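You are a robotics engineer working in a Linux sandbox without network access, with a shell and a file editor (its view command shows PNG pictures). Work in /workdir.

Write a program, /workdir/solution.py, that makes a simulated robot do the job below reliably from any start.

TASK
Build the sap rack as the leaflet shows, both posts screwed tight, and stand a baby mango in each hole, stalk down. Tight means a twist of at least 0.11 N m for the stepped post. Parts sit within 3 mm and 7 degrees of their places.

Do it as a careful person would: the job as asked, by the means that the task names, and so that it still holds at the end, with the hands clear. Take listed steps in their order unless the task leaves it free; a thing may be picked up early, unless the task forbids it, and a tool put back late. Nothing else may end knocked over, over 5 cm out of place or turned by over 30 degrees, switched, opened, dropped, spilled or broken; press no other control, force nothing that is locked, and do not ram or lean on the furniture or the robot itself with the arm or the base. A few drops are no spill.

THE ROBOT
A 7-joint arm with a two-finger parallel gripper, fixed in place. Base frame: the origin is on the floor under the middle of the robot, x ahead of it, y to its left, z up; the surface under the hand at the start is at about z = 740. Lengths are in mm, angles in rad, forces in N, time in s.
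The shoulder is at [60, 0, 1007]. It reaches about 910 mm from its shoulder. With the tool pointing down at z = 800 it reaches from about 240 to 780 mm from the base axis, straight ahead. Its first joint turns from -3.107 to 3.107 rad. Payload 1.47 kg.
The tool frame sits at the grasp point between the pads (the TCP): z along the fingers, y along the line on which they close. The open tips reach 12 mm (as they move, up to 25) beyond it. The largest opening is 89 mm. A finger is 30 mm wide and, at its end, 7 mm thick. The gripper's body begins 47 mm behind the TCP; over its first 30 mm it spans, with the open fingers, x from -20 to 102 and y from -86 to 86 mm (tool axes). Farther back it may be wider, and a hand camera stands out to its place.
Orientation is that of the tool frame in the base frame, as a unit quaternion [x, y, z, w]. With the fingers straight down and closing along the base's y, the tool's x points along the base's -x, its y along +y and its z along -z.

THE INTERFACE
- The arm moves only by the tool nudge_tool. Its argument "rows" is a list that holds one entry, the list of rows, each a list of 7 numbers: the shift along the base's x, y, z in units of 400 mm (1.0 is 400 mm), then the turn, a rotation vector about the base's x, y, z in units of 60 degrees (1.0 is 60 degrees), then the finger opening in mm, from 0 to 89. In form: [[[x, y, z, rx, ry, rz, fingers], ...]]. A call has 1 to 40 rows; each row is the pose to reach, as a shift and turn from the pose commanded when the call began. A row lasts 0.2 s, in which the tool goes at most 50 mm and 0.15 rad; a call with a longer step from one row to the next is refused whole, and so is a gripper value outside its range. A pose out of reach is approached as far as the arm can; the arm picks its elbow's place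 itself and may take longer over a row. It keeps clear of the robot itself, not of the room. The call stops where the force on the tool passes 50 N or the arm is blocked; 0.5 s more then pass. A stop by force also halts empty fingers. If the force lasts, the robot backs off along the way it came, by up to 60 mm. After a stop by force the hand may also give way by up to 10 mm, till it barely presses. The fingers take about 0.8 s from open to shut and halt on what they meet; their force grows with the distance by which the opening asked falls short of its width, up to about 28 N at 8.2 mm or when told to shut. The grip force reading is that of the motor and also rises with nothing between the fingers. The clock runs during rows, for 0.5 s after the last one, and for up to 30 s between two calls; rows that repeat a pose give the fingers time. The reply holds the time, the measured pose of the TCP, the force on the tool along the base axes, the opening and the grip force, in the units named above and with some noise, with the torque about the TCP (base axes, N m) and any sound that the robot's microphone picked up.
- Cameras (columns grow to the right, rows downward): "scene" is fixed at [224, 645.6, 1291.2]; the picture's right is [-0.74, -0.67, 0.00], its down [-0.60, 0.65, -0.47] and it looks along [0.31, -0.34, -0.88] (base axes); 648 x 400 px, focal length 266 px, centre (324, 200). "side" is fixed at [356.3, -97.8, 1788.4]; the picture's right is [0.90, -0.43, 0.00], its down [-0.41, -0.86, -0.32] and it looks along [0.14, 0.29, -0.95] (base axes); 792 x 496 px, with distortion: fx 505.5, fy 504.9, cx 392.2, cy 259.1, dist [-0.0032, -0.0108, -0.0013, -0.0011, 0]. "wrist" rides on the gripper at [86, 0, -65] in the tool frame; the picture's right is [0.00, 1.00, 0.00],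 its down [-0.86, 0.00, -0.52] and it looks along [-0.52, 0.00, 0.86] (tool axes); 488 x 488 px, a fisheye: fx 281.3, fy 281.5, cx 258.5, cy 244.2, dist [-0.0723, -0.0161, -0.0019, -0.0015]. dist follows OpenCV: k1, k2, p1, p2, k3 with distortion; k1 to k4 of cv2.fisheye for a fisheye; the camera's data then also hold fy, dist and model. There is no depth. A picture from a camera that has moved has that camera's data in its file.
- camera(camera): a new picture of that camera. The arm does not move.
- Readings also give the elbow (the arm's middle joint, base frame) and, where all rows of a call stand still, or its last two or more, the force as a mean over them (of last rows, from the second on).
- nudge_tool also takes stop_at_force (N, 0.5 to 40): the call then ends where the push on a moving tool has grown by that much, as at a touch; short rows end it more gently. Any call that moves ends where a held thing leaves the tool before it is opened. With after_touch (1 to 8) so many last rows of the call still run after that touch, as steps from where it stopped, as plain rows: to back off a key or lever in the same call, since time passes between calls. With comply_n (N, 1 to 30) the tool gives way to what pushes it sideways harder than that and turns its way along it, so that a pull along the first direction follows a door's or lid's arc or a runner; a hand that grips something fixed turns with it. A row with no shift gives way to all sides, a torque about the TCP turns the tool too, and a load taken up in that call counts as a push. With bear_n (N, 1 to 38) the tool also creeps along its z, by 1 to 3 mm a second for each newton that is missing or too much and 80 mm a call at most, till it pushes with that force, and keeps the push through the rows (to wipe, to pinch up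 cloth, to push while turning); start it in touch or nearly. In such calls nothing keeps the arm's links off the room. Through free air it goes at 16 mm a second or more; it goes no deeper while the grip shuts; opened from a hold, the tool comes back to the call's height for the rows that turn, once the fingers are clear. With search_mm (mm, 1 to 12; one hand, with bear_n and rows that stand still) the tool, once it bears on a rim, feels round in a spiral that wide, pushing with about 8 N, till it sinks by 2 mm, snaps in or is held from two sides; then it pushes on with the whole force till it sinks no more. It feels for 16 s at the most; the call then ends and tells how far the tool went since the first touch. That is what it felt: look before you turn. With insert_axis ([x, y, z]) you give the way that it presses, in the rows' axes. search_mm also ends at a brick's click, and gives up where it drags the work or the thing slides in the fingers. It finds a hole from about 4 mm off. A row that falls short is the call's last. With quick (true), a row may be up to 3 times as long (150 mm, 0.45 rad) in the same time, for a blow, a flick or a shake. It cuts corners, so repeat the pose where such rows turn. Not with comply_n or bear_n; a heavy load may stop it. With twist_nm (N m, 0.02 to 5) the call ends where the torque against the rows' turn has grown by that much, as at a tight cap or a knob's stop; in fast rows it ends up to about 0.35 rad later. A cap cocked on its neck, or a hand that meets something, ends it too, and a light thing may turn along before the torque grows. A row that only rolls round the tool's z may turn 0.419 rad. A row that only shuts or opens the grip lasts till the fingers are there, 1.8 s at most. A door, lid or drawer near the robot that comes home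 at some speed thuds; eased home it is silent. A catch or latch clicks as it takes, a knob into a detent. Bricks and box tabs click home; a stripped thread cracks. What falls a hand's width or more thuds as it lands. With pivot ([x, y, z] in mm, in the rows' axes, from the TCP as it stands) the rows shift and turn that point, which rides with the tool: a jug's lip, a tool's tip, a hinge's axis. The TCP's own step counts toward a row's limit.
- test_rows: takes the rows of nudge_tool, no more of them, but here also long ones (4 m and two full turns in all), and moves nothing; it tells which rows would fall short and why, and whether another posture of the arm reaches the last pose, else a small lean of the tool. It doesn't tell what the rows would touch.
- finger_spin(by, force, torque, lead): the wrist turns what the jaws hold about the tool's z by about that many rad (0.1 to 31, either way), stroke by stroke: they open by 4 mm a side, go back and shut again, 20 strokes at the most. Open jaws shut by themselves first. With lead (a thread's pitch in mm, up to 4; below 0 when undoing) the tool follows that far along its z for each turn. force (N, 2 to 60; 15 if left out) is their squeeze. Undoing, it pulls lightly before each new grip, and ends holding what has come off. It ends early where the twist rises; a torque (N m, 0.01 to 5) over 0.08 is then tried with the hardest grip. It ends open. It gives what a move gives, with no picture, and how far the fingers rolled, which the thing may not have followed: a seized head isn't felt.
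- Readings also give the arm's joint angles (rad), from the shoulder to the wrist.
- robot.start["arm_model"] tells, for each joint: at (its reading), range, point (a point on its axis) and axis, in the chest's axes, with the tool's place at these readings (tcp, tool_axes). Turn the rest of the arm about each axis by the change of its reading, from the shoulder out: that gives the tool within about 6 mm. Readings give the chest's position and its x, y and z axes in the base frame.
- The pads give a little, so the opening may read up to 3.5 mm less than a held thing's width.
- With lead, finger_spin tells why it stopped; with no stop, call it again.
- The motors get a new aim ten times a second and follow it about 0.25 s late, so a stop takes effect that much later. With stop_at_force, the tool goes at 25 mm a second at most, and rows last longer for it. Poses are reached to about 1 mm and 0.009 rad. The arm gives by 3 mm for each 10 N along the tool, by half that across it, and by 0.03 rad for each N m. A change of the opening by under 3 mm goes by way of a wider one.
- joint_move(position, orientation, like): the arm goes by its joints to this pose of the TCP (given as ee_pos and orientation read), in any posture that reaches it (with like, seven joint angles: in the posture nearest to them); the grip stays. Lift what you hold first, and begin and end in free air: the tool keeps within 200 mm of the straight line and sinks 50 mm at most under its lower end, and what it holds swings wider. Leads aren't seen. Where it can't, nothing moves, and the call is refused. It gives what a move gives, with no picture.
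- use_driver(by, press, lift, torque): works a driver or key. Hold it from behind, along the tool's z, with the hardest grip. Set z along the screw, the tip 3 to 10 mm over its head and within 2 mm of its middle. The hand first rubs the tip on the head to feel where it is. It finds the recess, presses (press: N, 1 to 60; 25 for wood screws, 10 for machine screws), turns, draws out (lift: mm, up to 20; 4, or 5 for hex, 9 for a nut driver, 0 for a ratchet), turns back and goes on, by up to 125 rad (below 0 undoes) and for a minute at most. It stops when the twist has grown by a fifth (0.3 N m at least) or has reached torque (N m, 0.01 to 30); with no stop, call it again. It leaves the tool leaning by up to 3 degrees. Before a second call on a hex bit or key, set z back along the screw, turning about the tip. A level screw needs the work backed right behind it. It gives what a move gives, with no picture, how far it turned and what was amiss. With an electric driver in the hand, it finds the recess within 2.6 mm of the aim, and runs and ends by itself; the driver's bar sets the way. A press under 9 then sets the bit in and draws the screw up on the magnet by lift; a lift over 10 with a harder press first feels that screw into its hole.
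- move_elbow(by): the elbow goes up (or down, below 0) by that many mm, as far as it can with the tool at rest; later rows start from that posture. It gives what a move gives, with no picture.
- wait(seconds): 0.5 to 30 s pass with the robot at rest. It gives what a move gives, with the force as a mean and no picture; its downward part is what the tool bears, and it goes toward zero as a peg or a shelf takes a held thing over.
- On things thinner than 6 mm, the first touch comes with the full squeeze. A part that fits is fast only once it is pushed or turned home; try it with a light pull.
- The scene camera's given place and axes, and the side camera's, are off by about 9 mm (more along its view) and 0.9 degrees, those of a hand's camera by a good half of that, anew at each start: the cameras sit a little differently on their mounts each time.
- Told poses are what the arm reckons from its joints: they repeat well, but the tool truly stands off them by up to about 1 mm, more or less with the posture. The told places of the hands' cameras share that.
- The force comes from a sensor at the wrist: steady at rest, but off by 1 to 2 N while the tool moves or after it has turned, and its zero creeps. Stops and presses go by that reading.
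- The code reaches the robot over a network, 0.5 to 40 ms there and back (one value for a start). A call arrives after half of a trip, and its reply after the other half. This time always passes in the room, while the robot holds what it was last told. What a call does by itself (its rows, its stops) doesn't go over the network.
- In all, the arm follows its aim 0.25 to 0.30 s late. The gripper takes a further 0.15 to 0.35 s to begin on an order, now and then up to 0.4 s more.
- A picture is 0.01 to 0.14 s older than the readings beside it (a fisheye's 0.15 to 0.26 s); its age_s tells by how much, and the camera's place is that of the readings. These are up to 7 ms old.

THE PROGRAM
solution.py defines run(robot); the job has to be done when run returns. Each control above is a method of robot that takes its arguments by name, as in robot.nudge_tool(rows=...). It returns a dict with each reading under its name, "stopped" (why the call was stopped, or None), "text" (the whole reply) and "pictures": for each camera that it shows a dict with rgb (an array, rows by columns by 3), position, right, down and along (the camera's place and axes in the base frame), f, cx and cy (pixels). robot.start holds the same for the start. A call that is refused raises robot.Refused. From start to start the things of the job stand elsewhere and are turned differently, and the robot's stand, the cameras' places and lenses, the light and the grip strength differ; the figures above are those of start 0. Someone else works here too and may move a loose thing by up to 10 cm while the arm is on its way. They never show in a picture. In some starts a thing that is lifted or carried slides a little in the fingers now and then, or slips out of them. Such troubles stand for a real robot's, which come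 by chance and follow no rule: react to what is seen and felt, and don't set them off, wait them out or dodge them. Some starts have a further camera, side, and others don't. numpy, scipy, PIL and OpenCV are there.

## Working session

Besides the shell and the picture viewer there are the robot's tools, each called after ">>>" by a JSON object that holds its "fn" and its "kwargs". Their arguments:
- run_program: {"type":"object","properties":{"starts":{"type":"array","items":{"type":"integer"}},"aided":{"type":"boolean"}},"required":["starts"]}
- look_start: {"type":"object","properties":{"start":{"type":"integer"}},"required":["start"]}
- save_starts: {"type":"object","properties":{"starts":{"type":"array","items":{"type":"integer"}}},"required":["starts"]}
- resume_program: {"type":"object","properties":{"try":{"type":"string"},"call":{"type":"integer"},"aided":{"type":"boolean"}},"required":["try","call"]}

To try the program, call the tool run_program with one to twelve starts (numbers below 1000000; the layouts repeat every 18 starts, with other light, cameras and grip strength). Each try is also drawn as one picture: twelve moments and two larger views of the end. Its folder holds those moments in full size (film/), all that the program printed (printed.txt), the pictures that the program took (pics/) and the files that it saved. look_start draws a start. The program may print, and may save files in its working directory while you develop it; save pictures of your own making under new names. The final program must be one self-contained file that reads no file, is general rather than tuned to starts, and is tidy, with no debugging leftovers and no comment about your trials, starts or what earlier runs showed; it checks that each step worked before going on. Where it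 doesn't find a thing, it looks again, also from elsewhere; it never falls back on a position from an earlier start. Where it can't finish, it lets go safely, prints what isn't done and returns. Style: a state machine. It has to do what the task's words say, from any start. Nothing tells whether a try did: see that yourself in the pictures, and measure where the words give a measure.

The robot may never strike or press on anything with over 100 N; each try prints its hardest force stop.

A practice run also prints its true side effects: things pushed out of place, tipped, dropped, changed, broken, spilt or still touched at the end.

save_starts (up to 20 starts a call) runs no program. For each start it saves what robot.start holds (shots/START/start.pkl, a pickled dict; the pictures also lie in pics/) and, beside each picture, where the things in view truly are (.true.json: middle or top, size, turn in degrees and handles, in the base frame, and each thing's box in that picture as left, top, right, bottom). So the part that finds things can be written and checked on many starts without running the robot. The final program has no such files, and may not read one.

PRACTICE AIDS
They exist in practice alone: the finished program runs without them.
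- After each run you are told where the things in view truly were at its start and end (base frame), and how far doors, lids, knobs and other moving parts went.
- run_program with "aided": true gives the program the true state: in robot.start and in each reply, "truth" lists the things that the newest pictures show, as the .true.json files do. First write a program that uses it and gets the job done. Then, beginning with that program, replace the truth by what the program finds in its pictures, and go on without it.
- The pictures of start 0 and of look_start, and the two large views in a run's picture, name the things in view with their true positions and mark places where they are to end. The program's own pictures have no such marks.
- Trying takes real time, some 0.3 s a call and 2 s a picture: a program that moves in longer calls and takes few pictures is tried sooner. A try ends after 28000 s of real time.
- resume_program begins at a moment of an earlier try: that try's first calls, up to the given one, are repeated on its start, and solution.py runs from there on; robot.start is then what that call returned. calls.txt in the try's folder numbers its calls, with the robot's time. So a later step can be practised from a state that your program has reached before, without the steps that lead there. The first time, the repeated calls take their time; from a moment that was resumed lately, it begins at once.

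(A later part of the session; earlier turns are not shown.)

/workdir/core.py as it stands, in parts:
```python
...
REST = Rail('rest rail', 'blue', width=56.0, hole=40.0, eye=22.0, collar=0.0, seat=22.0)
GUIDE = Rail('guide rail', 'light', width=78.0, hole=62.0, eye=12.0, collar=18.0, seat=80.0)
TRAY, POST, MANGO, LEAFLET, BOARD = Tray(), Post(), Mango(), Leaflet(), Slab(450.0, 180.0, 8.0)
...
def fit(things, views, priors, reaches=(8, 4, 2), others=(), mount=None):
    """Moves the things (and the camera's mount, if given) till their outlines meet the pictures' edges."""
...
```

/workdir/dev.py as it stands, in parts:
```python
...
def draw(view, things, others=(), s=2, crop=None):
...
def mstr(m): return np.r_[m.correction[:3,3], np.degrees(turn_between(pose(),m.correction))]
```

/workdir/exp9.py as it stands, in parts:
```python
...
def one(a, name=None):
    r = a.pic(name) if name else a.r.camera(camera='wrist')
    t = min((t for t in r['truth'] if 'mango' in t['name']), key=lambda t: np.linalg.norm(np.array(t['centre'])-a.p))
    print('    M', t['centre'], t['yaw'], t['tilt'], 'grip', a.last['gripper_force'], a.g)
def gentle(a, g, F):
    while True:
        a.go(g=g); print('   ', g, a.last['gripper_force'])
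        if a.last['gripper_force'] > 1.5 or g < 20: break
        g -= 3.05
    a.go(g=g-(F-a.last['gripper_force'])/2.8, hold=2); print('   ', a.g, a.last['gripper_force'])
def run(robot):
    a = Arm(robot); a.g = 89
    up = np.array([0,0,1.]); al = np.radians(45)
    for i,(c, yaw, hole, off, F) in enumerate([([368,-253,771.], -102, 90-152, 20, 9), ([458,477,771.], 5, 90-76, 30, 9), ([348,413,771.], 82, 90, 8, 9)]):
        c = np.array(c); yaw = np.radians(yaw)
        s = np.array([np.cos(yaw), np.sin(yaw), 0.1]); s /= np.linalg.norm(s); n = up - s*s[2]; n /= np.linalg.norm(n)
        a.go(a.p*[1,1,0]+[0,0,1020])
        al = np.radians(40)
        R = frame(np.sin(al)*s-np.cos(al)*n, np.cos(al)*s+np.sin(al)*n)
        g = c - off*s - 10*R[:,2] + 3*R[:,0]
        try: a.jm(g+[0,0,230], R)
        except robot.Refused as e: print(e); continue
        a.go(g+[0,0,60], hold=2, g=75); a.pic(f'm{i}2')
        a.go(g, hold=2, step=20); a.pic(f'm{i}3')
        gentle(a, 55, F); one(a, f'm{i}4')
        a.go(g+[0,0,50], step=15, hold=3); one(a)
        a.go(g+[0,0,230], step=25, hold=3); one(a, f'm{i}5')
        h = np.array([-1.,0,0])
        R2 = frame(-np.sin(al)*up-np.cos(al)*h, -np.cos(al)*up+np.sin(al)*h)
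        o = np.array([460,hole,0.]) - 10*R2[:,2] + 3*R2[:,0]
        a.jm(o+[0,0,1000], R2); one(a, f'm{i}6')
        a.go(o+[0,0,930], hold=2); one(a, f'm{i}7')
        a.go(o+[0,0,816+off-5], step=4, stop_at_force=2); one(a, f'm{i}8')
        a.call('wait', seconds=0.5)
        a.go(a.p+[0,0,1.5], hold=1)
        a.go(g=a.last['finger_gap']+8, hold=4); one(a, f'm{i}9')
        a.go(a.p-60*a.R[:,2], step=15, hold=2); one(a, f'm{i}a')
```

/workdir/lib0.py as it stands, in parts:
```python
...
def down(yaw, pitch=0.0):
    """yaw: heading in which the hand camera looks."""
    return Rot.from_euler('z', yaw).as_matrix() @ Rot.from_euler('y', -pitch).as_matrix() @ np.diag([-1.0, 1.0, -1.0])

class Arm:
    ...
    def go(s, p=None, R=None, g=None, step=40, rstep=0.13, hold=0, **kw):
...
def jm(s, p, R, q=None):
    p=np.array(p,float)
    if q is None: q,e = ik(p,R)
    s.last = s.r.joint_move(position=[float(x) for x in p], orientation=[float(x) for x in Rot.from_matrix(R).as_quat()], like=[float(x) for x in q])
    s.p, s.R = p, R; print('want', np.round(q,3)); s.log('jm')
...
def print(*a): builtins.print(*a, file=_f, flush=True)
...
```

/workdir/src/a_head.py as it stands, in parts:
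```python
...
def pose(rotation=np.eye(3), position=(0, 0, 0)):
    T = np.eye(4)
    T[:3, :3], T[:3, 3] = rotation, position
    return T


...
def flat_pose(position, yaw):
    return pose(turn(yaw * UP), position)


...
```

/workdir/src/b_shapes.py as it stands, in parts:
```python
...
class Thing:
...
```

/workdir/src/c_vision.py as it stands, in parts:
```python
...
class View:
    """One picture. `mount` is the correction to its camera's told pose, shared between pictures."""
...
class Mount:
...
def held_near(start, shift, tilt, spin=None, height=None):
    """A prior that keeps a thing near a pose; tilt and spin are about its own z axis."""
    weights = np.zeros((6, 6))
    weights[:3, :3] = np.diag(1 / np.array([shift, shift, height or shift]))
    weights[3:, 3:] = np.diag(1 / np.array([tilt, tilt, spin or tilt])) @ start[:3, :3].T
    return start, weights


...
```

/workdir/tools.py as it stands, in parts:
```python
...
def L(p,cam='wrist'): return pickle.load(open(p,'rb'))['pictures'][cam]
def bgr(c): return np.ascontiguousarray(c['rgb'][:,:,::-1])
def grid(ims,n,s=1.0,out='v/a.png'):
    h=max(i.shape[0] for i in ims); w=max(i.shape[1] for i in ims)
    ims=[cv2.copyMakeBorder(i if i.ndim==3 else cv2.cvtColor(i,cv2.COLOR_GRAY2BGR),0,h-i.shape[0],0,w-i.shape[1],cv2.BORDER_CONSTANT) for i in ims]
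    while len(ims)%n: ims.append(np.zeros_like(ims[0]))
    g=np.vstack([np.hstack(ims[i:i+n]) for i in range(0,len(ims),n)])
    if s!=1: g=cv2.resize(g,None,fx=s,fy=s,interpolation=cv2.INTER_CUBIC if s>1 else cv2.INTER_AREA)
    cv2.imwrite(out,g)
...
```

```bash
cd /workdir && cat runs/011_start5/log.txt | cut -c1-170
```

```text
go 257.3 [539.3, -247.7, 1018.9] [1.0, -0.001, 0.001, 0.0] F [0.2, 0.0, -0.7] T [0.04, 0.03, -0.04] g 88.8  
want [-0.214 -0.358  0.     2.438 -0.867  1.22   1.948]
jm 260.9 [372.9, -228.5, 1008.1] [-0.581, 0.716, -0.243, -0.302] F [0.0, -0.1, -0.2] T [-0.08, 0.02, 0.02] g 88.8  
go 262.9 [372.7, -228.2, 837.7] [-0.581, 0.716, -0.243, -0.302] F [0.58, -0.36, -0.63] T [-0.04, 0.04, 0.0] g 74.8  
go 264.5 [372.8, -228.8, 778.0] [-0.581, 0.716, -0.243, -0.302] F [0.26, -0.28, -0.3] T [-0.06, 0.01, 0.02] g 74.8  
go 265.9 [372.7, -228.8, 778.0] [-0.581, 0.716, -0.243, -0.302] F [0.24, -0.16, 0.02] T [-0.06, 0.03, 0.0] g 54.9  
    55 0.0
go 267.2 [372.8, -228.8, 778.1] [-0.581, 0.716, -0.243, -0.302] F [0.32, -0.18, 0.16] T [-0.04, 0.02, 0.01] g 52.4  
    51.95 1.0
go 268.3 [372.9, -228.8, 778.2] [-0.581, 0.716, -0.243, -0.302] F [0.34, -0.18, 0.38] T [-0.03, 0.01, 0.01] g 50.8  
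    48.900000000000006 5.6
go 269.5 [372.9, -228.7, 778.2] [-0.581, 0.716, -0.243, -0.302] F [0.34, -0.18, 0.29] T [-0.05, 0.01, 0.01] g 50.4  
    47.68571428571429 7.0
    M [367.0, -253.0, 771.0] -102.0 6 grip 7.0 47.68571428571429
go 271.5 [372.8, -228.9, 828.4] [-0.581, 0.716, -0.243, -0.301] F [0.07, -0.2, -1.52] T [-0.03, 0.0, 0.02] g 50.4  
    M [367.0, -253.0, 821.0] -102.0 6 grip 7.7 47.68571428571429
go 274.3 [372.6, -228.5, 1008.3] [-0.581, 0.716, -0.243, -0.301] F [0.17, -0.1, -1.52] T [-0.01, 0.03, -0.01] g 50.4  
    M [367.0, -253.0, 1001.0] -102.0 6 grip 7.2 47.68571428571429
want [-0.07  -0.73   0.003  2.936  0.694  0.083  2.407]
jm 277.3 [450.0, -62.1, 1003.9] [-0.002, 0.906, -0.001, 0.423] F [0.1, 0.6, -1.4] T [-0.08, 0.01, -0.02] g 50.4  
    M [460.0, -62.0, 979.0] 171.0 90 grip 7.3 47.68571428571429
go 278.7 [450.2, -62.5, 934.3] [-0.002, 0.906, 0.001, 0.423] F [0.48, 0.22, -1.34] T [-0.06, -0.01, 0.0] g 50.4  
    M [460.0, -62.0, 910.0] 150.0 90 grip 7.0 47.68571428571429
go 283.3 [450.5, -62.0, 861.8] [-0.002, 0.906, 0.0, 0.424] F [1.1, 0.3, -2.6] T [-0.15, 0.02, 0.02] g 49.7 stopped in row 20: the force on the tool changed by as much  
    M [460.0, -62.0, 838.0] 150.0 90 grip 4.6 47.68571428571429
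wait {'seconds': 0.5} time: 284.4 | ee_pos: [450.5, -62.0, 861.4] | orientation: [-0.002, 0.906, 0.001, 0.423] | contact_force: [0.3, -0.1, -2.3] | mean force: [0.56, -0.
go 285.3 [450.7, -62.5, 863.1] [-0.002, 0.906, -0.001, 0.424] F [0.4, 0.1, -2.6] T [-0.11, 0.04, 0.02] g 49.7  
go 287.3 [451.5, -62.3, 863.1] [-0.004, 0.906, -0.001, 0.424] F [1.91, 0.15, -2.78] T [-0.04, -0.02, 0.05] g 56.8  
    M [460.0, -62.0, 840.0] -125.0 90 grip 0.1 57.7
go 290.3 [404.2, -62.1, 901.6] [0.001, 0.906, 0.0, 0.424] F [-0.36, 0.05, -0.03] T [0.0, -0.01, 0.0] g 57.2  
    M [448.0, -68.0, 826.0] 133.0 88 grip 0.1 57.7
go 291.5 [403.9, -61.9, 1020.9] [0.001, 0.905, 0.0, 0.425] F [-0.1, 0.1, 0.0] T [-0.01, 0.0, -0.01] g 57.2  
want [ 1.096  0.151 -0.     1.949 -0.976  0.82   1.627]
jm 295.3 [423.2, 474.0, 1006.8] [0.921, 0.042, 0.386, -0.017] F [0.0, -0.4, -0.1] T [0.08, 0.11, -0.08] g 57.2  
go 297.2 [422.9, 473.5, 836.6] [0.921, 0.042, 0.386, -0.017] F [-0.01, -0.26, -0.58] T [0.06, 0.07, -0.09] g 75.1  
go 298.8 [423.3, 473.3, 776.6] [0.921, 0.042, 0.386, -0.017] F [0.07, -0.2, -0.42] T [0.06, 0.06, -0.09] g 75.1  
go 300.0 [423.3, 474.4, 776.6] [0.921, 0.042, 0.386, -0.017] F [-0.1, -0.39, -0.28] T [0.09, 0.05, -0.07] g 55.2  
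    55 0.2
go 301.3 [423.4, 474.3, 776.7] [0.921, 0.042, 0.386, -0.017] F [-0.06, -0.58, -0.18] T [0.09, 0.08, -0.08] g 52.4  
    51.95 0.3
go 302.5 [423.3, 474.5, 776.8] [0.921, 0.043, 0.386, -0.018] F [-0.04, -0.46, -0.05] T [0.12, 0.06, -0.06] g 50.4  
    48.900000000000006 5.0
go 303.9 [423.1, 473.4, 776.6] [0.921, 0.043, 0.386, -0.018] F [-0.27, 0.09, -0.07] T [0.09, 0.07, -0.05] g 50.1  
    47.471428571428575 7.2
    M [457.0, 476.0, 771.0] 5.0 6 grip 7.2 47.471428571428575
go 305.5 [422.4, 475.2, 826.4] [0.921, 0.043, 0.386, -0.018] F [-0.23, -0.06, -0.17] T [0.06, 0.05, -0.08] g 48.0 stopped in row 6: the held thing left the tool; the comm
    M [450.0, 477.0, 798.0] -1.0 60 grip 2.0 47.471428571428575
go 308.3 [424.0, 473.9, 1006.5] [0.921, 0.042, 0.386, -0.017] F [-0.13, -0.43, -0.01] T [0.07, 0.06, -0.08] g 47.2  
    M [404.0, 485.0, 772.0] -14.0 16 grip 0.0 47.471428571428575
want [ 0.014 -0.762 -0.022  2.995 -0.222  0.037 -2.933]
jm 314.2 [450.6, 13.8, 1004.4] [0.0, 0.907, -0.001, 0.422] F [0.2, -0.3, -0.2] T [-0.07, 0.0, 0.15] g 47.2  
    M [448.0, -68.0, 826.0] 135.0 88 grip 0.1 47.471428571428575
go 315.6 [450.0, 14.0, 934.0] [0.001, 0.907, 0.0, 0.422] F [0.24, -0.54, -0.04] T [-0.04, 0.01, 0.17] g 47.2  
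    M [448.0, -68.0, 826.0] 135.0 88 grip 0.0 47.471428571428575
go 321.8 [450.4, 13.7, 862.2] [0.001, 0.906, -0.001, 0.423] F [-0.6, -0.7, 0.6] T [-0.01, -0.02, 0.01] g 47.2 stopped in row 21: the force on the tool changed by as much 
    M [448.0, -67.0, 826.0] 138.0 87 grip 0.1 47.471428571428575
wait {'seconds': 0.5} time: 322.9 | ee_pos: [450.5, 13.8, 862.1] | orientation: [0.001, 0.906, -0.001, 0.423] | contact_force: [-0.2, -0.5, 0.2] | mean force: [-0.41, -0.
go 323.8 [450.7, 13.9, 862.9] [0.001, 0.906, -0.001, 0.423] F [-0.1, 0.2, -0.2] T [-0.03, -0.03, -0.02] g 47.2  
go 325.8 [450.7, 13.9, 862.9] [0.001, 0.906, -0.001, 0.423] F [-0.13, 0.06, -0.13] T [-0.02, -0.02, 0.0] g 55.2  
    M [448.0, -68.0, 826.0] 138.0 87 grip 0.0 55.2
go 326.6 [450.7, 13.8, 862.9] [0.001, 0.906, -0.001, 0.423] F [-0.1, -0.1, 0.0] T [0.0, -0.01, 0.02] g 55.2  {'out of reach, approached as far as the arm can': "row 1 (ro
    M [448.0, -68.0, 826.0] 138.0 87 grip 0.1 55.2
go 327.8 [450.3, 14.0, 981.7] [0.001, 0.906, 0.0, 0.424] F [0.1, 0.0, -0.1] T [0.0, -0.02, -0.01] g 55.2  
want [ 0.881 -0.288  0.     2.465  1.026  0.453 -1.383]
jm 331.7 [346.2, 400.6, 1009.2] [0.695, 0.605, 0.295, -0.253] F [-0.3, 0.3, -0.1] T [0.12, 0.02, -0.26] g 55.2  
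go 333.6 [346.1, 400.1, 839.4] [0.696, 0.604, 0.294, -0.254] F [-0.22, 0.48, -0.29] T [0.06, 0.04, -0.25] g 75.1  
go 335.2 [346.4, 399.9, 779.2] [0.695, 0.605, 0.293, -0.254] F [-0.35, 0.46, -0.13] T [0.11, 0.02, -0.25] g 75.1  
go 336.4 [346.4, 399.9, 779.2] [0.695, 0.605, 0.293, -0.254] F [-0.42, 0.31, 0.03] T [0.08, 0.02, -0.27] g 55.2  
    55 0.1
go 337.8 [346.3, 400.0, 779.3] [0.695, 0.605, 0.293, -0.255] F [-0.66, 0.47, 0.22] T [0.11, 0.04, -0.26] g 52.8  
    51.95 1.3
go 338.8 [346.3, 400.0, 779.4] [0.695, 0.605, 0.293, -0.255] F [-0.5, 0.52, 0.44] T [0.08, 0.04, -0.26] g 50.8  
    48.900000000000006 7.1
go 340.0 [346.3, 400.0, 779.4] [0.695, 0.605, 0.293, -0.255] F [-0.09, 0.44, 0.61] T [0.09, 0.02, -0.27] g 50.8  
    48.221428571428575 7.7
    M [348.0, 413.0, 771.0] 82.0 6 grip 7.7 48.221428571428575
go 342.0 [346.5, 399.8, 829.3] [0.695, 0.605, 0.292, -0.255] F [-0.26, 0.12, -1.41] T [0.09, 0.04, -0.25] g 50.8  
    M [348.0, 413.0, 821.0] 82.0 6 grip 7.3 48.221428571428575
go 344.8 [346.3, 400.1, 1009.2] [0.695, 0.605, 0.292, -0.255] F [-0.39, 0.19, -1.41] T [0.09, 0.03, -0.25] g 50.8  
    M [348.0, 413.0, 1001.0] 82.0 6 grip 7.3 48.221428571428575
want [ 1.470e-01 -6.960e-01  1.000e-03  2.882e+00 -9.070e-01  1.440e-01
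 -2.144e+00]
jm 348.1 [450.3, 90.0, 1004.1] [0.0, 0.907, -0.001, 0.422] F [-0.3, 0.0, -1.4] T [0.0, 0.01, 0.0] g 50.8  
    M [460.0, 90.0, 992.0] 142.0 89 grip 7.5 48.221428571428575
go 349.6 [450.6, 90.3, 933.7] [-0.001, 0.907, 0.0, 0.422] F [-0.13, 0.33, -1.89] T [-0.01, 0.01, -0.01] g 50.8  
    M [460.0, 90.0, 922.0] 137.0 89 grip 6.8 48.221428571428575
go 354.6 [449.8, 89.4, 865.7] [-0.001, 0.907, 0.0, 0.422] F [-0.6, -0.7, -1.5] T [0.02, -0.01, 0.04] g 50.8 stopped in row 19: the force on the tool changed by as much  
    M [459.0, 90.0, 853.0] 138.0 89 grip 7.3 48.221428571428575
wait {'seconds': 0.5} time: 355.7 | ee_pos: [449.7, 89.5, 865.7] | orientation: [-0.001, 0.907, 0.0, 0.422] | contact_force: [-0.2, -0.5, -1.6] | mean force: [-0.22, -0.4
go 356.6 [450.0, 89.7, 866.9] [-0.001, 0.907, 0.0, 0.422] F [-0.8, -1.8, -1.5] T [-0.03, 0.01, 0.02] g 50.8  
go 358.4 [450.0, 89.8, 866.8] [-0.001, 0.907, 0.0, 0.422] F [-0.09, -0.39, -0.27] T [0.01, 0.0, 0.02] g 58.4  
    M [453.0, 89.0, 821.0] -133.0 84 grip 0.0 58.8
go 360.9 [404.5, 90.1, 905.5] [-0.001, 0.907, 0.0, 0.422] F [-0.37, -0.01, 0.11] T [0.01, -0.02, 0.03] g 58.4  
    M [453.0, 89.0, 821.0] -133.0 84 grip 0.0 58.8
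```

View /workdir/runs/011_start5/film.png

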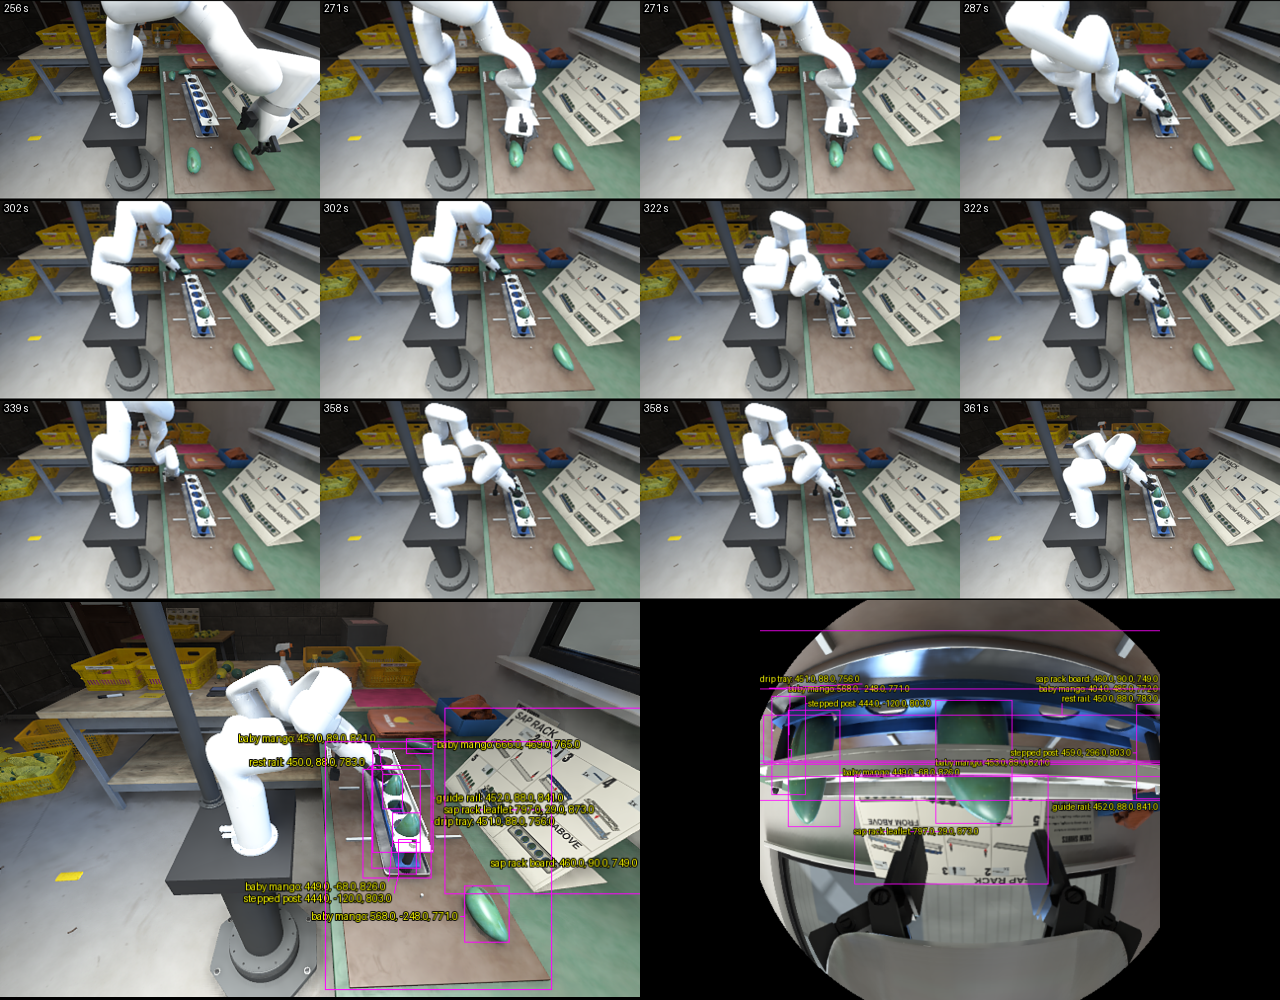

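```bash
cd /workdir && ls runs/011_start5 runs/011_start5/film; tail -5 runs/011_start5/calls.txt
```

```text
runs/011_start5:
calls.txt
film
film.png
log.txt
m02.pkl
m03.pkl
m04.pkl
m05.pkl
m06.pkl
m07.pkl
m08.pkl
m09.pkl
m0a.pkl
m12.pkl
m13.pkl
m14.pkl
m15.pkl
m16.pkl
m17.pkl
m18.pkl
m19.pkl
m1a.pkl
m22.pkl
m23.pkl
m24.pkl
m25.pkl
m26.pkl
m27.pkl
m28.pkl
m29.pkl
m2a.pkl
pics
printed.txt
solution.py

runs/011_start5/film:
00_256s.png
01_271s.png
02_271s.png
03_287s.png
04_302s.png
05_302s.png
06_322s.png
07_322s.png
08_339s.png
09_358s.png
10_358s.png
11_361s.png
164 356.6 s nudge_tool
165 358.4 s nudge_tool
166 358.4 s camera
167 360.9 s nudge_tool
168 360.9 s camera
```

```bash
cd /workdir && python3 - <<'E'
s=open('exp9.py').read()
s=s[:s.index('def run')]+'''def run(robot):
    a = Arm(robot); a.g = 58
    a.go(a.p+[0,0,100])
    y = np.radians(-92); u = np.array([np.cos(y),np.sin(y),0]); v = np.array([-u[1],u[0],0]); c0 = np.array([451,88,0.])
    for i,(k, off) in enumerate([(0, [2,1,0]), (2, [3,-4,0])]):
        h = c0+76*k*u; print('hole', h)
        R = down(y-np.pi/2)
        a.jm(h+[0,0,980], R); a.go(g=62, hold=2); one(a, f't{i}0')
        a.go(h+off+[0,0,900], hold=2); one(a, f't{i}1')
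        a.go(h+off+[0,0,861], step=5, stop_at_force=2); one(a, f't{i}2')
        gentle(a, 52, 8); one(a, f't{i}3')
        a.go(a.p+[0,0,6], step=3, hold=3); one(a)
        a.go(h+[0,0,867], step=3, hold=3); one(a)
        a.go(h+[0,0,860], step=1, hold=3); one(a)
        a.go(g=60, hold=4); one(a, f't{i}4')
        a.go(h+[0,0,900], step=10, hold=2); one(a, f't{i}5')
        gentle_again = True
        a.go(h+[0,0,861], step=5, stop_at_force=2); one(a)
        gentle(a, 52, 8); one(a)
        a.go(a.p+[0,0,6], step=3, hold=3); one(a)
        a.go(h+[0,0,860], step=1, hold=3); one(a)
        a.go(g=60, hold=4); one(a)
        a.go(h+[0,0,950], step=20, hold=2); one(a, f't{i}6')
'''
open('exp10.py','w').write(s)
E
cat lib0.py exp10.py > solution.py
```

```text
(no output)
```

>>> {"fn": "resume_program", "kwargs": {"try": "011_start5", "call": 168, "aided": true}}

```text
start 5: the program ran to its end; ended at 443 s after 75 calls; force stops 0; side effects: none; picture: runs/012_start5/film.png
truly, at the start (base frame, mm): rest rail middle [345.0, 90.0, 765.0], turned -90.0 degrees; guide rail middle [590.0, 90.0, 765.0], turned -90.0 degrees; baby mango middle [666.0, 469.0, 765.0], turned -34.0 degrees; baby mango middle [457.0, 477.0, 771.0], turned 5.0 degrees; baby mango middle [348.0, 413.0, 771.0], turned 82.0 degrees; baby mango middle [568.0, -248.0, 771.0], turned 95.0 degrees; baby mango middle [368.0, -253.0, 771.0], turned -102.0 degrees; stepped post middle [442.0, 398.0, 799.0], turned 67.0 degrees; stepped post middle [733.0, -217.0, 791.0], turned -16.0 degrees; drip tray middle [460.0, 90.0, 756.0], turned -90.0 degrees; sap rack board middle [460.0, 90.0, 749.0], turned -90.0 degrees; sap rack leaflet middle [771.0, 40.0, 873.0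], turned -85.0 degrees
truly, at the end (base frame, mm): rest rail middle [450.0, 88.0, 783.0], turned -92.0 degrees; guide rail middle [452.0, 88.0, 841.0], turned -92.0 degrees; baby mango middle [666.0, 469.0, 765.0], turned -35.0 degrees; baby mango middle [404.0, 485.0, 772.0], turned -14.0 degrees; baby mango middle [457.0, 88.0, 821.0], turned -153.0 degrees; baby mango middle [568.0, -248.0, 771.0], turned 95.0 degrees; baby mango middle [452.0, -66.0, 825.0], turned 163.0 degrees; stepped post middle [459.0, 296.0, 803.0], turned 68.0 degrees; stepped post middle [444.0, -120.0, 803.0], turned -15.0 degrees; drip tray middle [451.0, 88.0, 756.0], turned -92.0 degrees; sap rack board middle [460.0, 90.0, 749.0], turned -90.0 degrees; sap rack leaflet middle [797.0, 29.0, 873.0], turned -84.0 degrees
```

```bash
cd /workdir && cat runs/012_start5/log.txt | sed -E 's/\[-?[01]\.[0-9]+, -?[01]\.[0-9]+, -?[01]\.[0-9]+, -?[01]\.[0-9]+\] //; s/T \[[^]]*\]//' | cut -c1-130
```

```text
go 362.2 [403.9, 89.7, 1006.0] F [0.0, -0.1, -0.2]  g 58.4  
hole [451.  88.   0.]
want [ 0.221 -0.237 -0.     2.252 -0.     1.126  0.256]
jm 366.6 [451.3, 88.3, 980.1] F [0.0, 0.1, -0.3]  g 58.4  
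go 367.7 [451.3, 88.3, 980.1] F [-0.1, 0.08, -0.17]  g 62.4  
    M [453.0, 89.0, 821.0] -133.0 84 grip 0.0 62
go 369.3 [452.8, 89.1, 900.2] F [0.28, 0.21, -0.43]  g 62.4  
    M [453.0, 89.0, 821.0] -133.0 84 grip 0.1 62
go 371.5 [452.5, 89.1, 860.4] F [0.1, 0.2, 0.0]  g 62.4  
    M [453.0, 89.0, 821.0] -133.0 84 grip 0.0 62
go 372.7 [452.6, 89.2, 861.5] F [0.0, 0.21, 0.02]  g 52.4  
    52 0.1
go 374.3 [452.9, 88.4, 861.2] F [-0.02, 0.4, 0.32]  g 64.4  
    48.95 0.1
go 376.2 [452.9, 89.0, 861.3] F [0.1, 0.24, 0.29]  g 46.0  
    45.900000000000006 2.0
go 377.6 [452.9, 89.1, 861.4] F [0.25, 0.35, 0.27]  g 45.6  
    43.75714285714286 5.6
    M [454.0, 88.0, 820.0] -158.0 83 grip 5.6 43.75714285714286
go 379.2 [453.1, 88.9, 866.4] F [-0.17, 0.11, -1.54]  g 45.6  
    M [455.0, 87.0, 825.0] -158.0 83 grip 6.2 43.75714285714286
go 380.6 [451.2, 88.0, 866.9] F [-0.11, 0.06, -1.47]  g 45.6  
    M [453.0, 86.0, 825.0] -158.0 83 grip 6.4 43.75714285714286
go 383.2 [451.7, 88.6, 861.4] F [0.37, 1.18, 1.79]  g 45.6  
    M [453.0, 87.0, 820.0] -159.0 83 grip 6.2 43.75714285714286
go 385.2 [450.7, 88.0, 860.3] F [0.13, 0.35, 0.47]  g 60.5  
    M [454.0, 88.0, 821.0] -148.0 83 grip 0.1 60
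go 387.0 [450.7, 87.8, 900.5] F [-0.23, -0.06, 0.06]  g 60.5  
    M [454.0, 88.0, 821.0] -148.0 83 grip 0.0 60
go 389.2 [450.7, 87.9, 860.9] F [0.4, 0.2, 0.1]  g 60.5  
    M [454.0, 88.0, 821.0] -148.0 83 grip 0.1 60
go 390.4 [450.8, 87.9, 860.8] F [0.18, 0.27, 0.01]  g 52.4  
    52 0.5
go 391.7 [450.8, 88.0, 861.0] F [0.3, 0.68, 0.55]  g 49.7  
    48.95 0.7
go 393.0 [450.8, 88.2, 861.1] F [0.32, 0.49, 0.34]  g 46.8  
    45.900000000000006 2.7
go 394.4 [450.8, 88.4, 861.0] F [0.28, 0.47, 0.11]  g 46.0  
    44.00714285714286 5.5
    M [454.0, 87.0, 820.0] -165.0 82 grip 5.5 44.00714285714286
go 396.0 [451.4, 87.8, 866.9] F [0.17, 0.03, -1.45]  g 46.0  
    M [455.0, 86.0, 826.0] -165.0 82 grip 6.2 44.00714285714286
go 398.6 [451.1, 88.0, 860.9] F [0.49, 0.57, 0.72]  g 46.0  
    M [455.0, 87.0, 820.0] -165.0 83 grip 5.1 44.00714285714286
go 400.8 [450.9, 88.1, 860.3] F [0.25, 0.19, 0.54]  g 59.5  
    M [456.0, 88.0, 821.0] -156.0 81 grip 0.1 60
go 402.8 [450.6, 87.9, 950.0] F [-0.11, 0.0, 0.16]  g 59.5  
    M [456.0, 88.0, 821.0] -156.0 81 grip 0.1 60
hole [445.6952765  -63.90740571   0.        ]
want [-0.164 -0.271  0.     2.284  0.     1.128 -0.129]
jm 404.9 [445.6, -63.0, 980.0] F [-0.1, 0.1, 0.0]  g 59.5  
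go 407.4 [445.5, -64.3, 980.0] F [-0.06, 0.14, 0.04]  g 62.0  
    M [450.0, -67.0, 826.0] 160.0 82 grip 0.0 62
go 409.0 [448.7, -67.5, 900.3] F [0.7, -0.06, -0.17]  g 62.0  
    M [450.0, -67.0, 826.0] 160.0 82 grip 0.0 62
go 411.2 [448.6, -67.7, 860.8] F [0.1, 0.1, 0.0]  g 62.0  
    M [450.0, -67.0, 826.0] 160.0 82 grip 0.0 62
go 412.4 [448.5, -67.7, 860.7] F [-0.13, -0.11, 0.01]  g 52.0  
    52 0.0
go 413.7 [448.5, -67.7, 860.7] F [-0.12, -0.07, -0.09]  g 48.8  
    48.95 0.4
go 415.1 [448.4, -67.7, 860.6] F [-0.05, -0.14, -0.08]  g 47.2  
    45.900000000000006 3.3
go 416.4 [448.4, -67.7, 861.1] F [-0.08, -0.04, -0.04]  g 46.4  
    44.221428571428575 5.8
    M [450.0, -68.0, 825.0] 165.0 82 grip 5.8 44.221428571428575
go 418.0 [449.4, -67.7, 866.8] F [-0.19, -0.05, -1.55]  g 46.4  
    M [451.0, -68.0, 831.0] 165.0 82 grip 5.8 44.221428571428575
go 419.6 [445.9, -63.8, 867.2] F [-0.15, 0.08, -1.57]  g 46.4  
    M [447.0, -64.0, 831.0] 165.0 82 grip 5.7 44.221428571428575
go 422.2 [446.7, -64.2, 862.4] F [0.96, 0.11, 3.18]  g 46.4  
    M [448.0, -64.0, 826.0] 163.0 82 grip 6.2 44.221428571428575
go 425.1 [446.8, -64.3, 862.7] F [0.02, -0.01, 0.18]  g 60.1  
    M [452.0, -66.0, 826.0] 163.0 79 grip 0.0 60
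go 426.9 [445.2, -64.1, 900.0] F [-0.24, -0.06, -0.02]  g 60.1  
    M [452.0, -66.0, 826.0] 163.0 79 grip 0.1 60
go 429.1 [445.6, -64.3, 861.1] F [0.0, -0.1, 0.2]  g 60.1  
    M [452.0, -66.0, 826.0] 163.0 79 grip 0.1 60
go 430.3 [445.6, -64.3, 861.2] F [-0.08, 0.02, 0.13]  g 52.0  
    52 0.1
go 431.6 [445.7, -64.5, 861.5] F [0.21, -0.8, 0.73]  g 49.1  
    48.95 1.0
go 432.9 [446.0, -64.0, 861.8] F [0.04, -0.77, 1.62]  g 47.2  
    45.900000000000006 2.5
go 434.4 [446.0, -64.1, 861.7] F [-0.32, 0.07, 2.7]  g 46.0  
    43.93571428571429 7.5
    M [452.0, -65.0, 825.0] 170.0 77 grip 7.5 43.93571428571429
go 436.0 [445.5, -63.9, 866.4] F [-0.07, 0.1, -1.52]  g 46.0  
    M [452.0, -64.0, 830.0] 169.0 78 grip 6.5 43.93571428571429
go 438.6 [446.2, -64.1, 861.7] F [-1.73, 0.47, 3.61]  g 46.0  
    M [452.0, -64.0, 825.0] 169.0 77 grip 7.4 43.93571428571429
go 440.6 [446.1, -64.1, 859.6] F [-0.47, 0.05, 0.9]  g 59.5  
    M [452.0, -66.0, 825.0] 163.0 79 grip 0.1 60
go 442.6 [445.4, -63.7, 950.2] F [-0.16, 0.1, 0.28]  g 59.5  
    M [452.0, -66.0, 825.0] 163.0 79 grip 0.2 60
```

```bash
cd /workdir && cat > t2.py <<'E'
from tools import *
fs=['011_start5/m05','011_start5/m07','011_start5/m08','011_start5/m0a','011_start5/m2a','007_start5/m1a','012_start5/t00','012_start5/t04','012_start5/t16']
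ims=[bgr(L(f'runs/{f}.pkl')) for f in fs]
ims=[np.clip((i/255.)**0.7*255,0,255).astype(np.uint8) for i in ims]
grid(ims,3)
E
python3 t2.py
```

```text
(no output)
```

View /workdir/v/a.png

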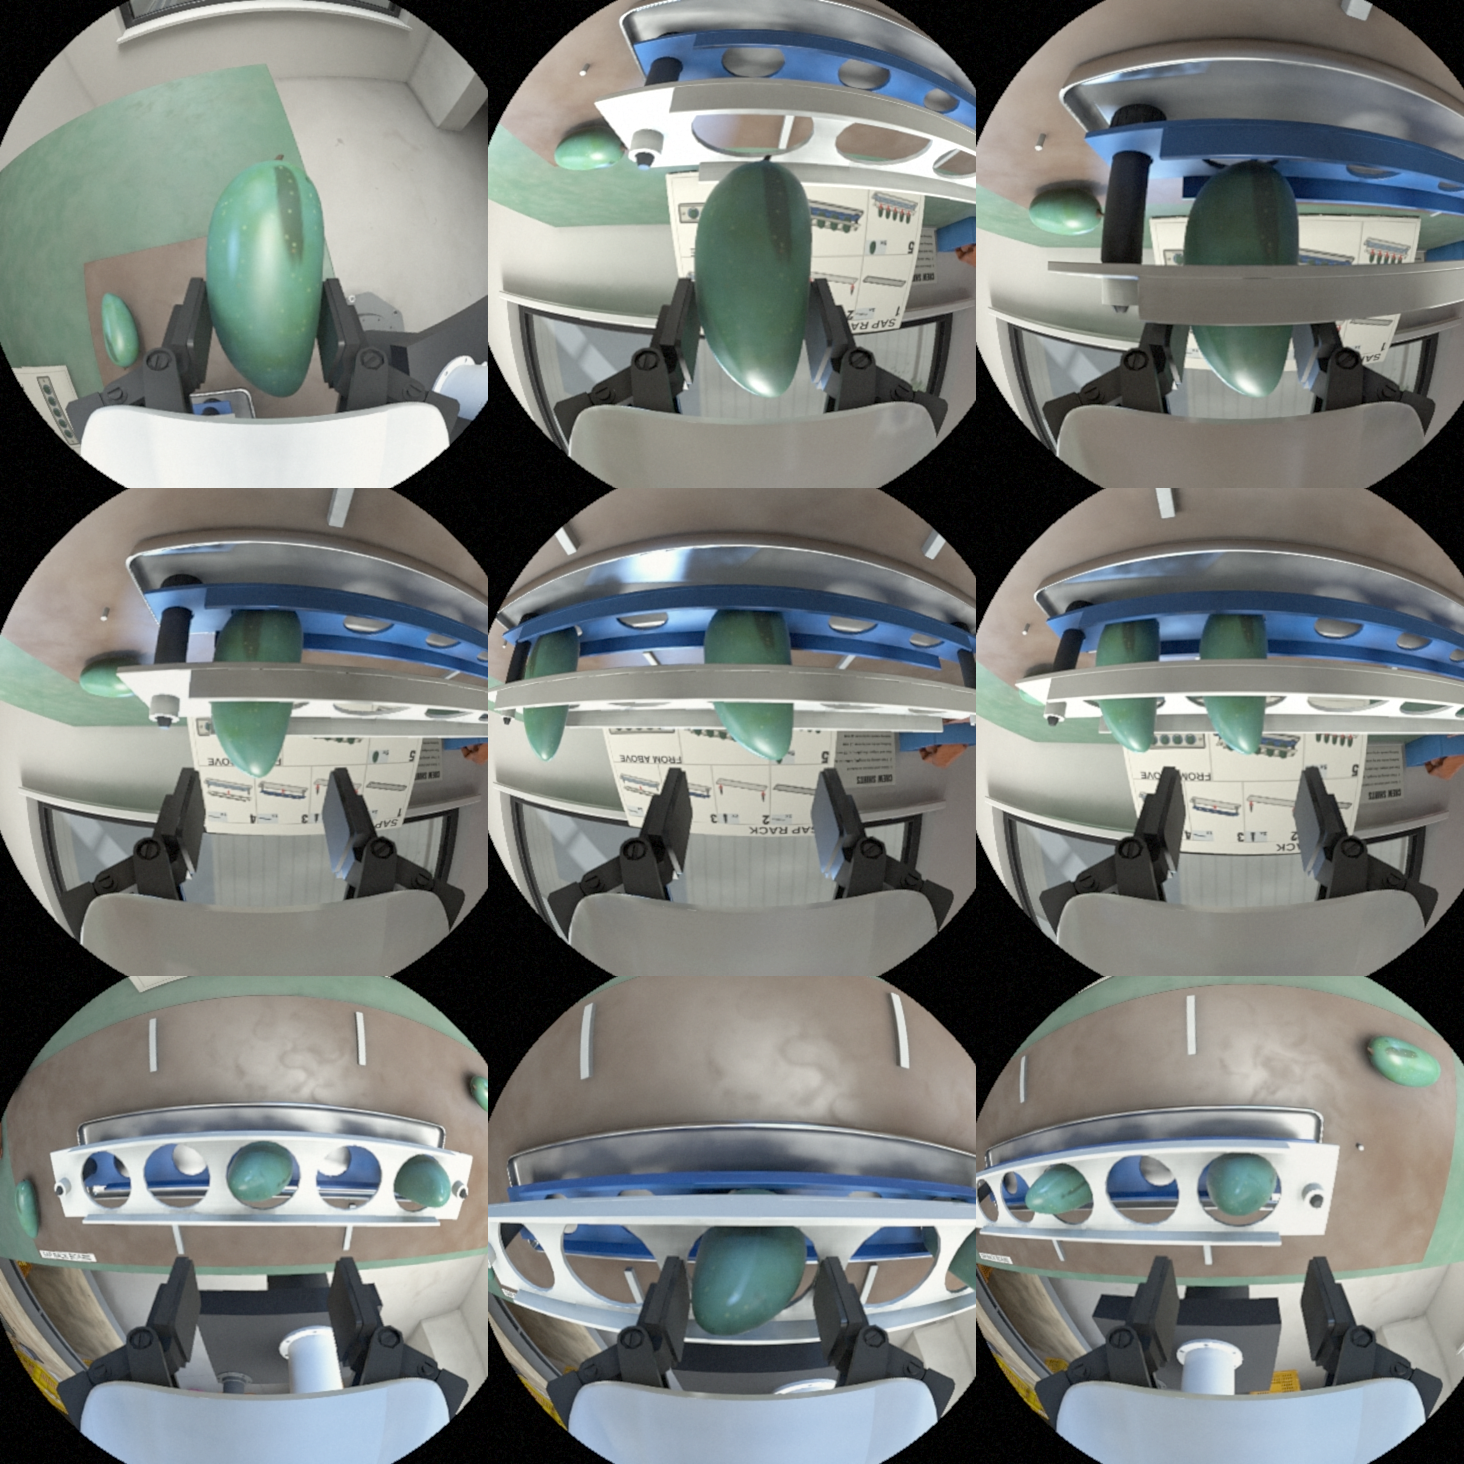

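```bash
cd /workdir && ls runs/003_start5/*.pkl runs/004_start5/*.pkl runs/005_start5/*.pkl runs/006_start5/*.pkl | sed 's#runs/##; s/_start5//; s/.pkl//' | tr '\n' ' '; cat > t4.py <<'E'
from dev import *
from tools import L
M=Mount(pose())
def V(f,gap): return View(L(f'runs/{f}.pkl'),M,gap)
y=np.radians(-92)
G=Thing(GUIDE,flat_pose([452,88,832],y)); R=Thing(REST,flat_pose([450,88,774],y)); T=Thing(TRAY,flat_pose([451,88,748],y))
P=[Thing(POST,flat_pose([459,296,752],0)),Thing(POST,flat_pose([444,-120,752],0))]
m=[Thing(MANGO,flat_pose([453,89,821],0)),Thing(MANGO,flat_pose([450,-67,826],0))]
vs=[V('011_start5/m0a',58),V('011_start5/m2a',58),V('011_start5/m17',47),V('011_start5/m16',47),V('012_start5/t00',62),V('012_start5/t01',62),V('012_start5/t16',60),V('012_start5/t15',60)]
A=[G,R,T]+P+m
th=[G,R]+P
fit(th,vs,[held_near(t.pose,1.0,0.01) for t in th],(14,8,4,2,2),others=A,mount=M)
print(mstr(M),[t.at for t in th])
pickle.dump(M.correction,open('mount5.pkl','wb'))
M.known=True
grid([draw(V(f,g),[G,R,T]+P,A,s=2) for f,g in (('011_start5/m0a',58),('011_start5/m17',47),('012_start5/t01',62),('012_start5/t16',60))],2,0.85)
E
python3 t4.py
```

```text
003/guide1 003/leaf0 003/leaf1 003/leaf2 003/leaf3 003/leaf4 003/leaf5 003/leaf6 003/mango 003/post0 003/rest0 003/rest1 003/top0 003/top1 003/top2 004/p0 004/p1 004/p2 004/p3 004/p4 004/p5 004/p6 004/p7 004/p80 004/p81 004/p9 005/p5 005/p6 005/p7 005/p80 005/p81 005/p9 005/r0 005/r1 005/r2 005/r3 005/r4 005/r5 005/r6 005/r7 006/g0 006/g1 006/g2 006/g3 006/g4 006/g5 006/g6 006/g7 006/g9 006/m0 006/r9 [ -2.62   2.38 -10.29  -0.21   0.01  -0.27] [array([451.92,  87.59, 832.34]), array([450.28,  88.76, 774.05]), array([458.41, 296.24, 751.21]), array([ 443.13, -119.91,  751.57])]
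```

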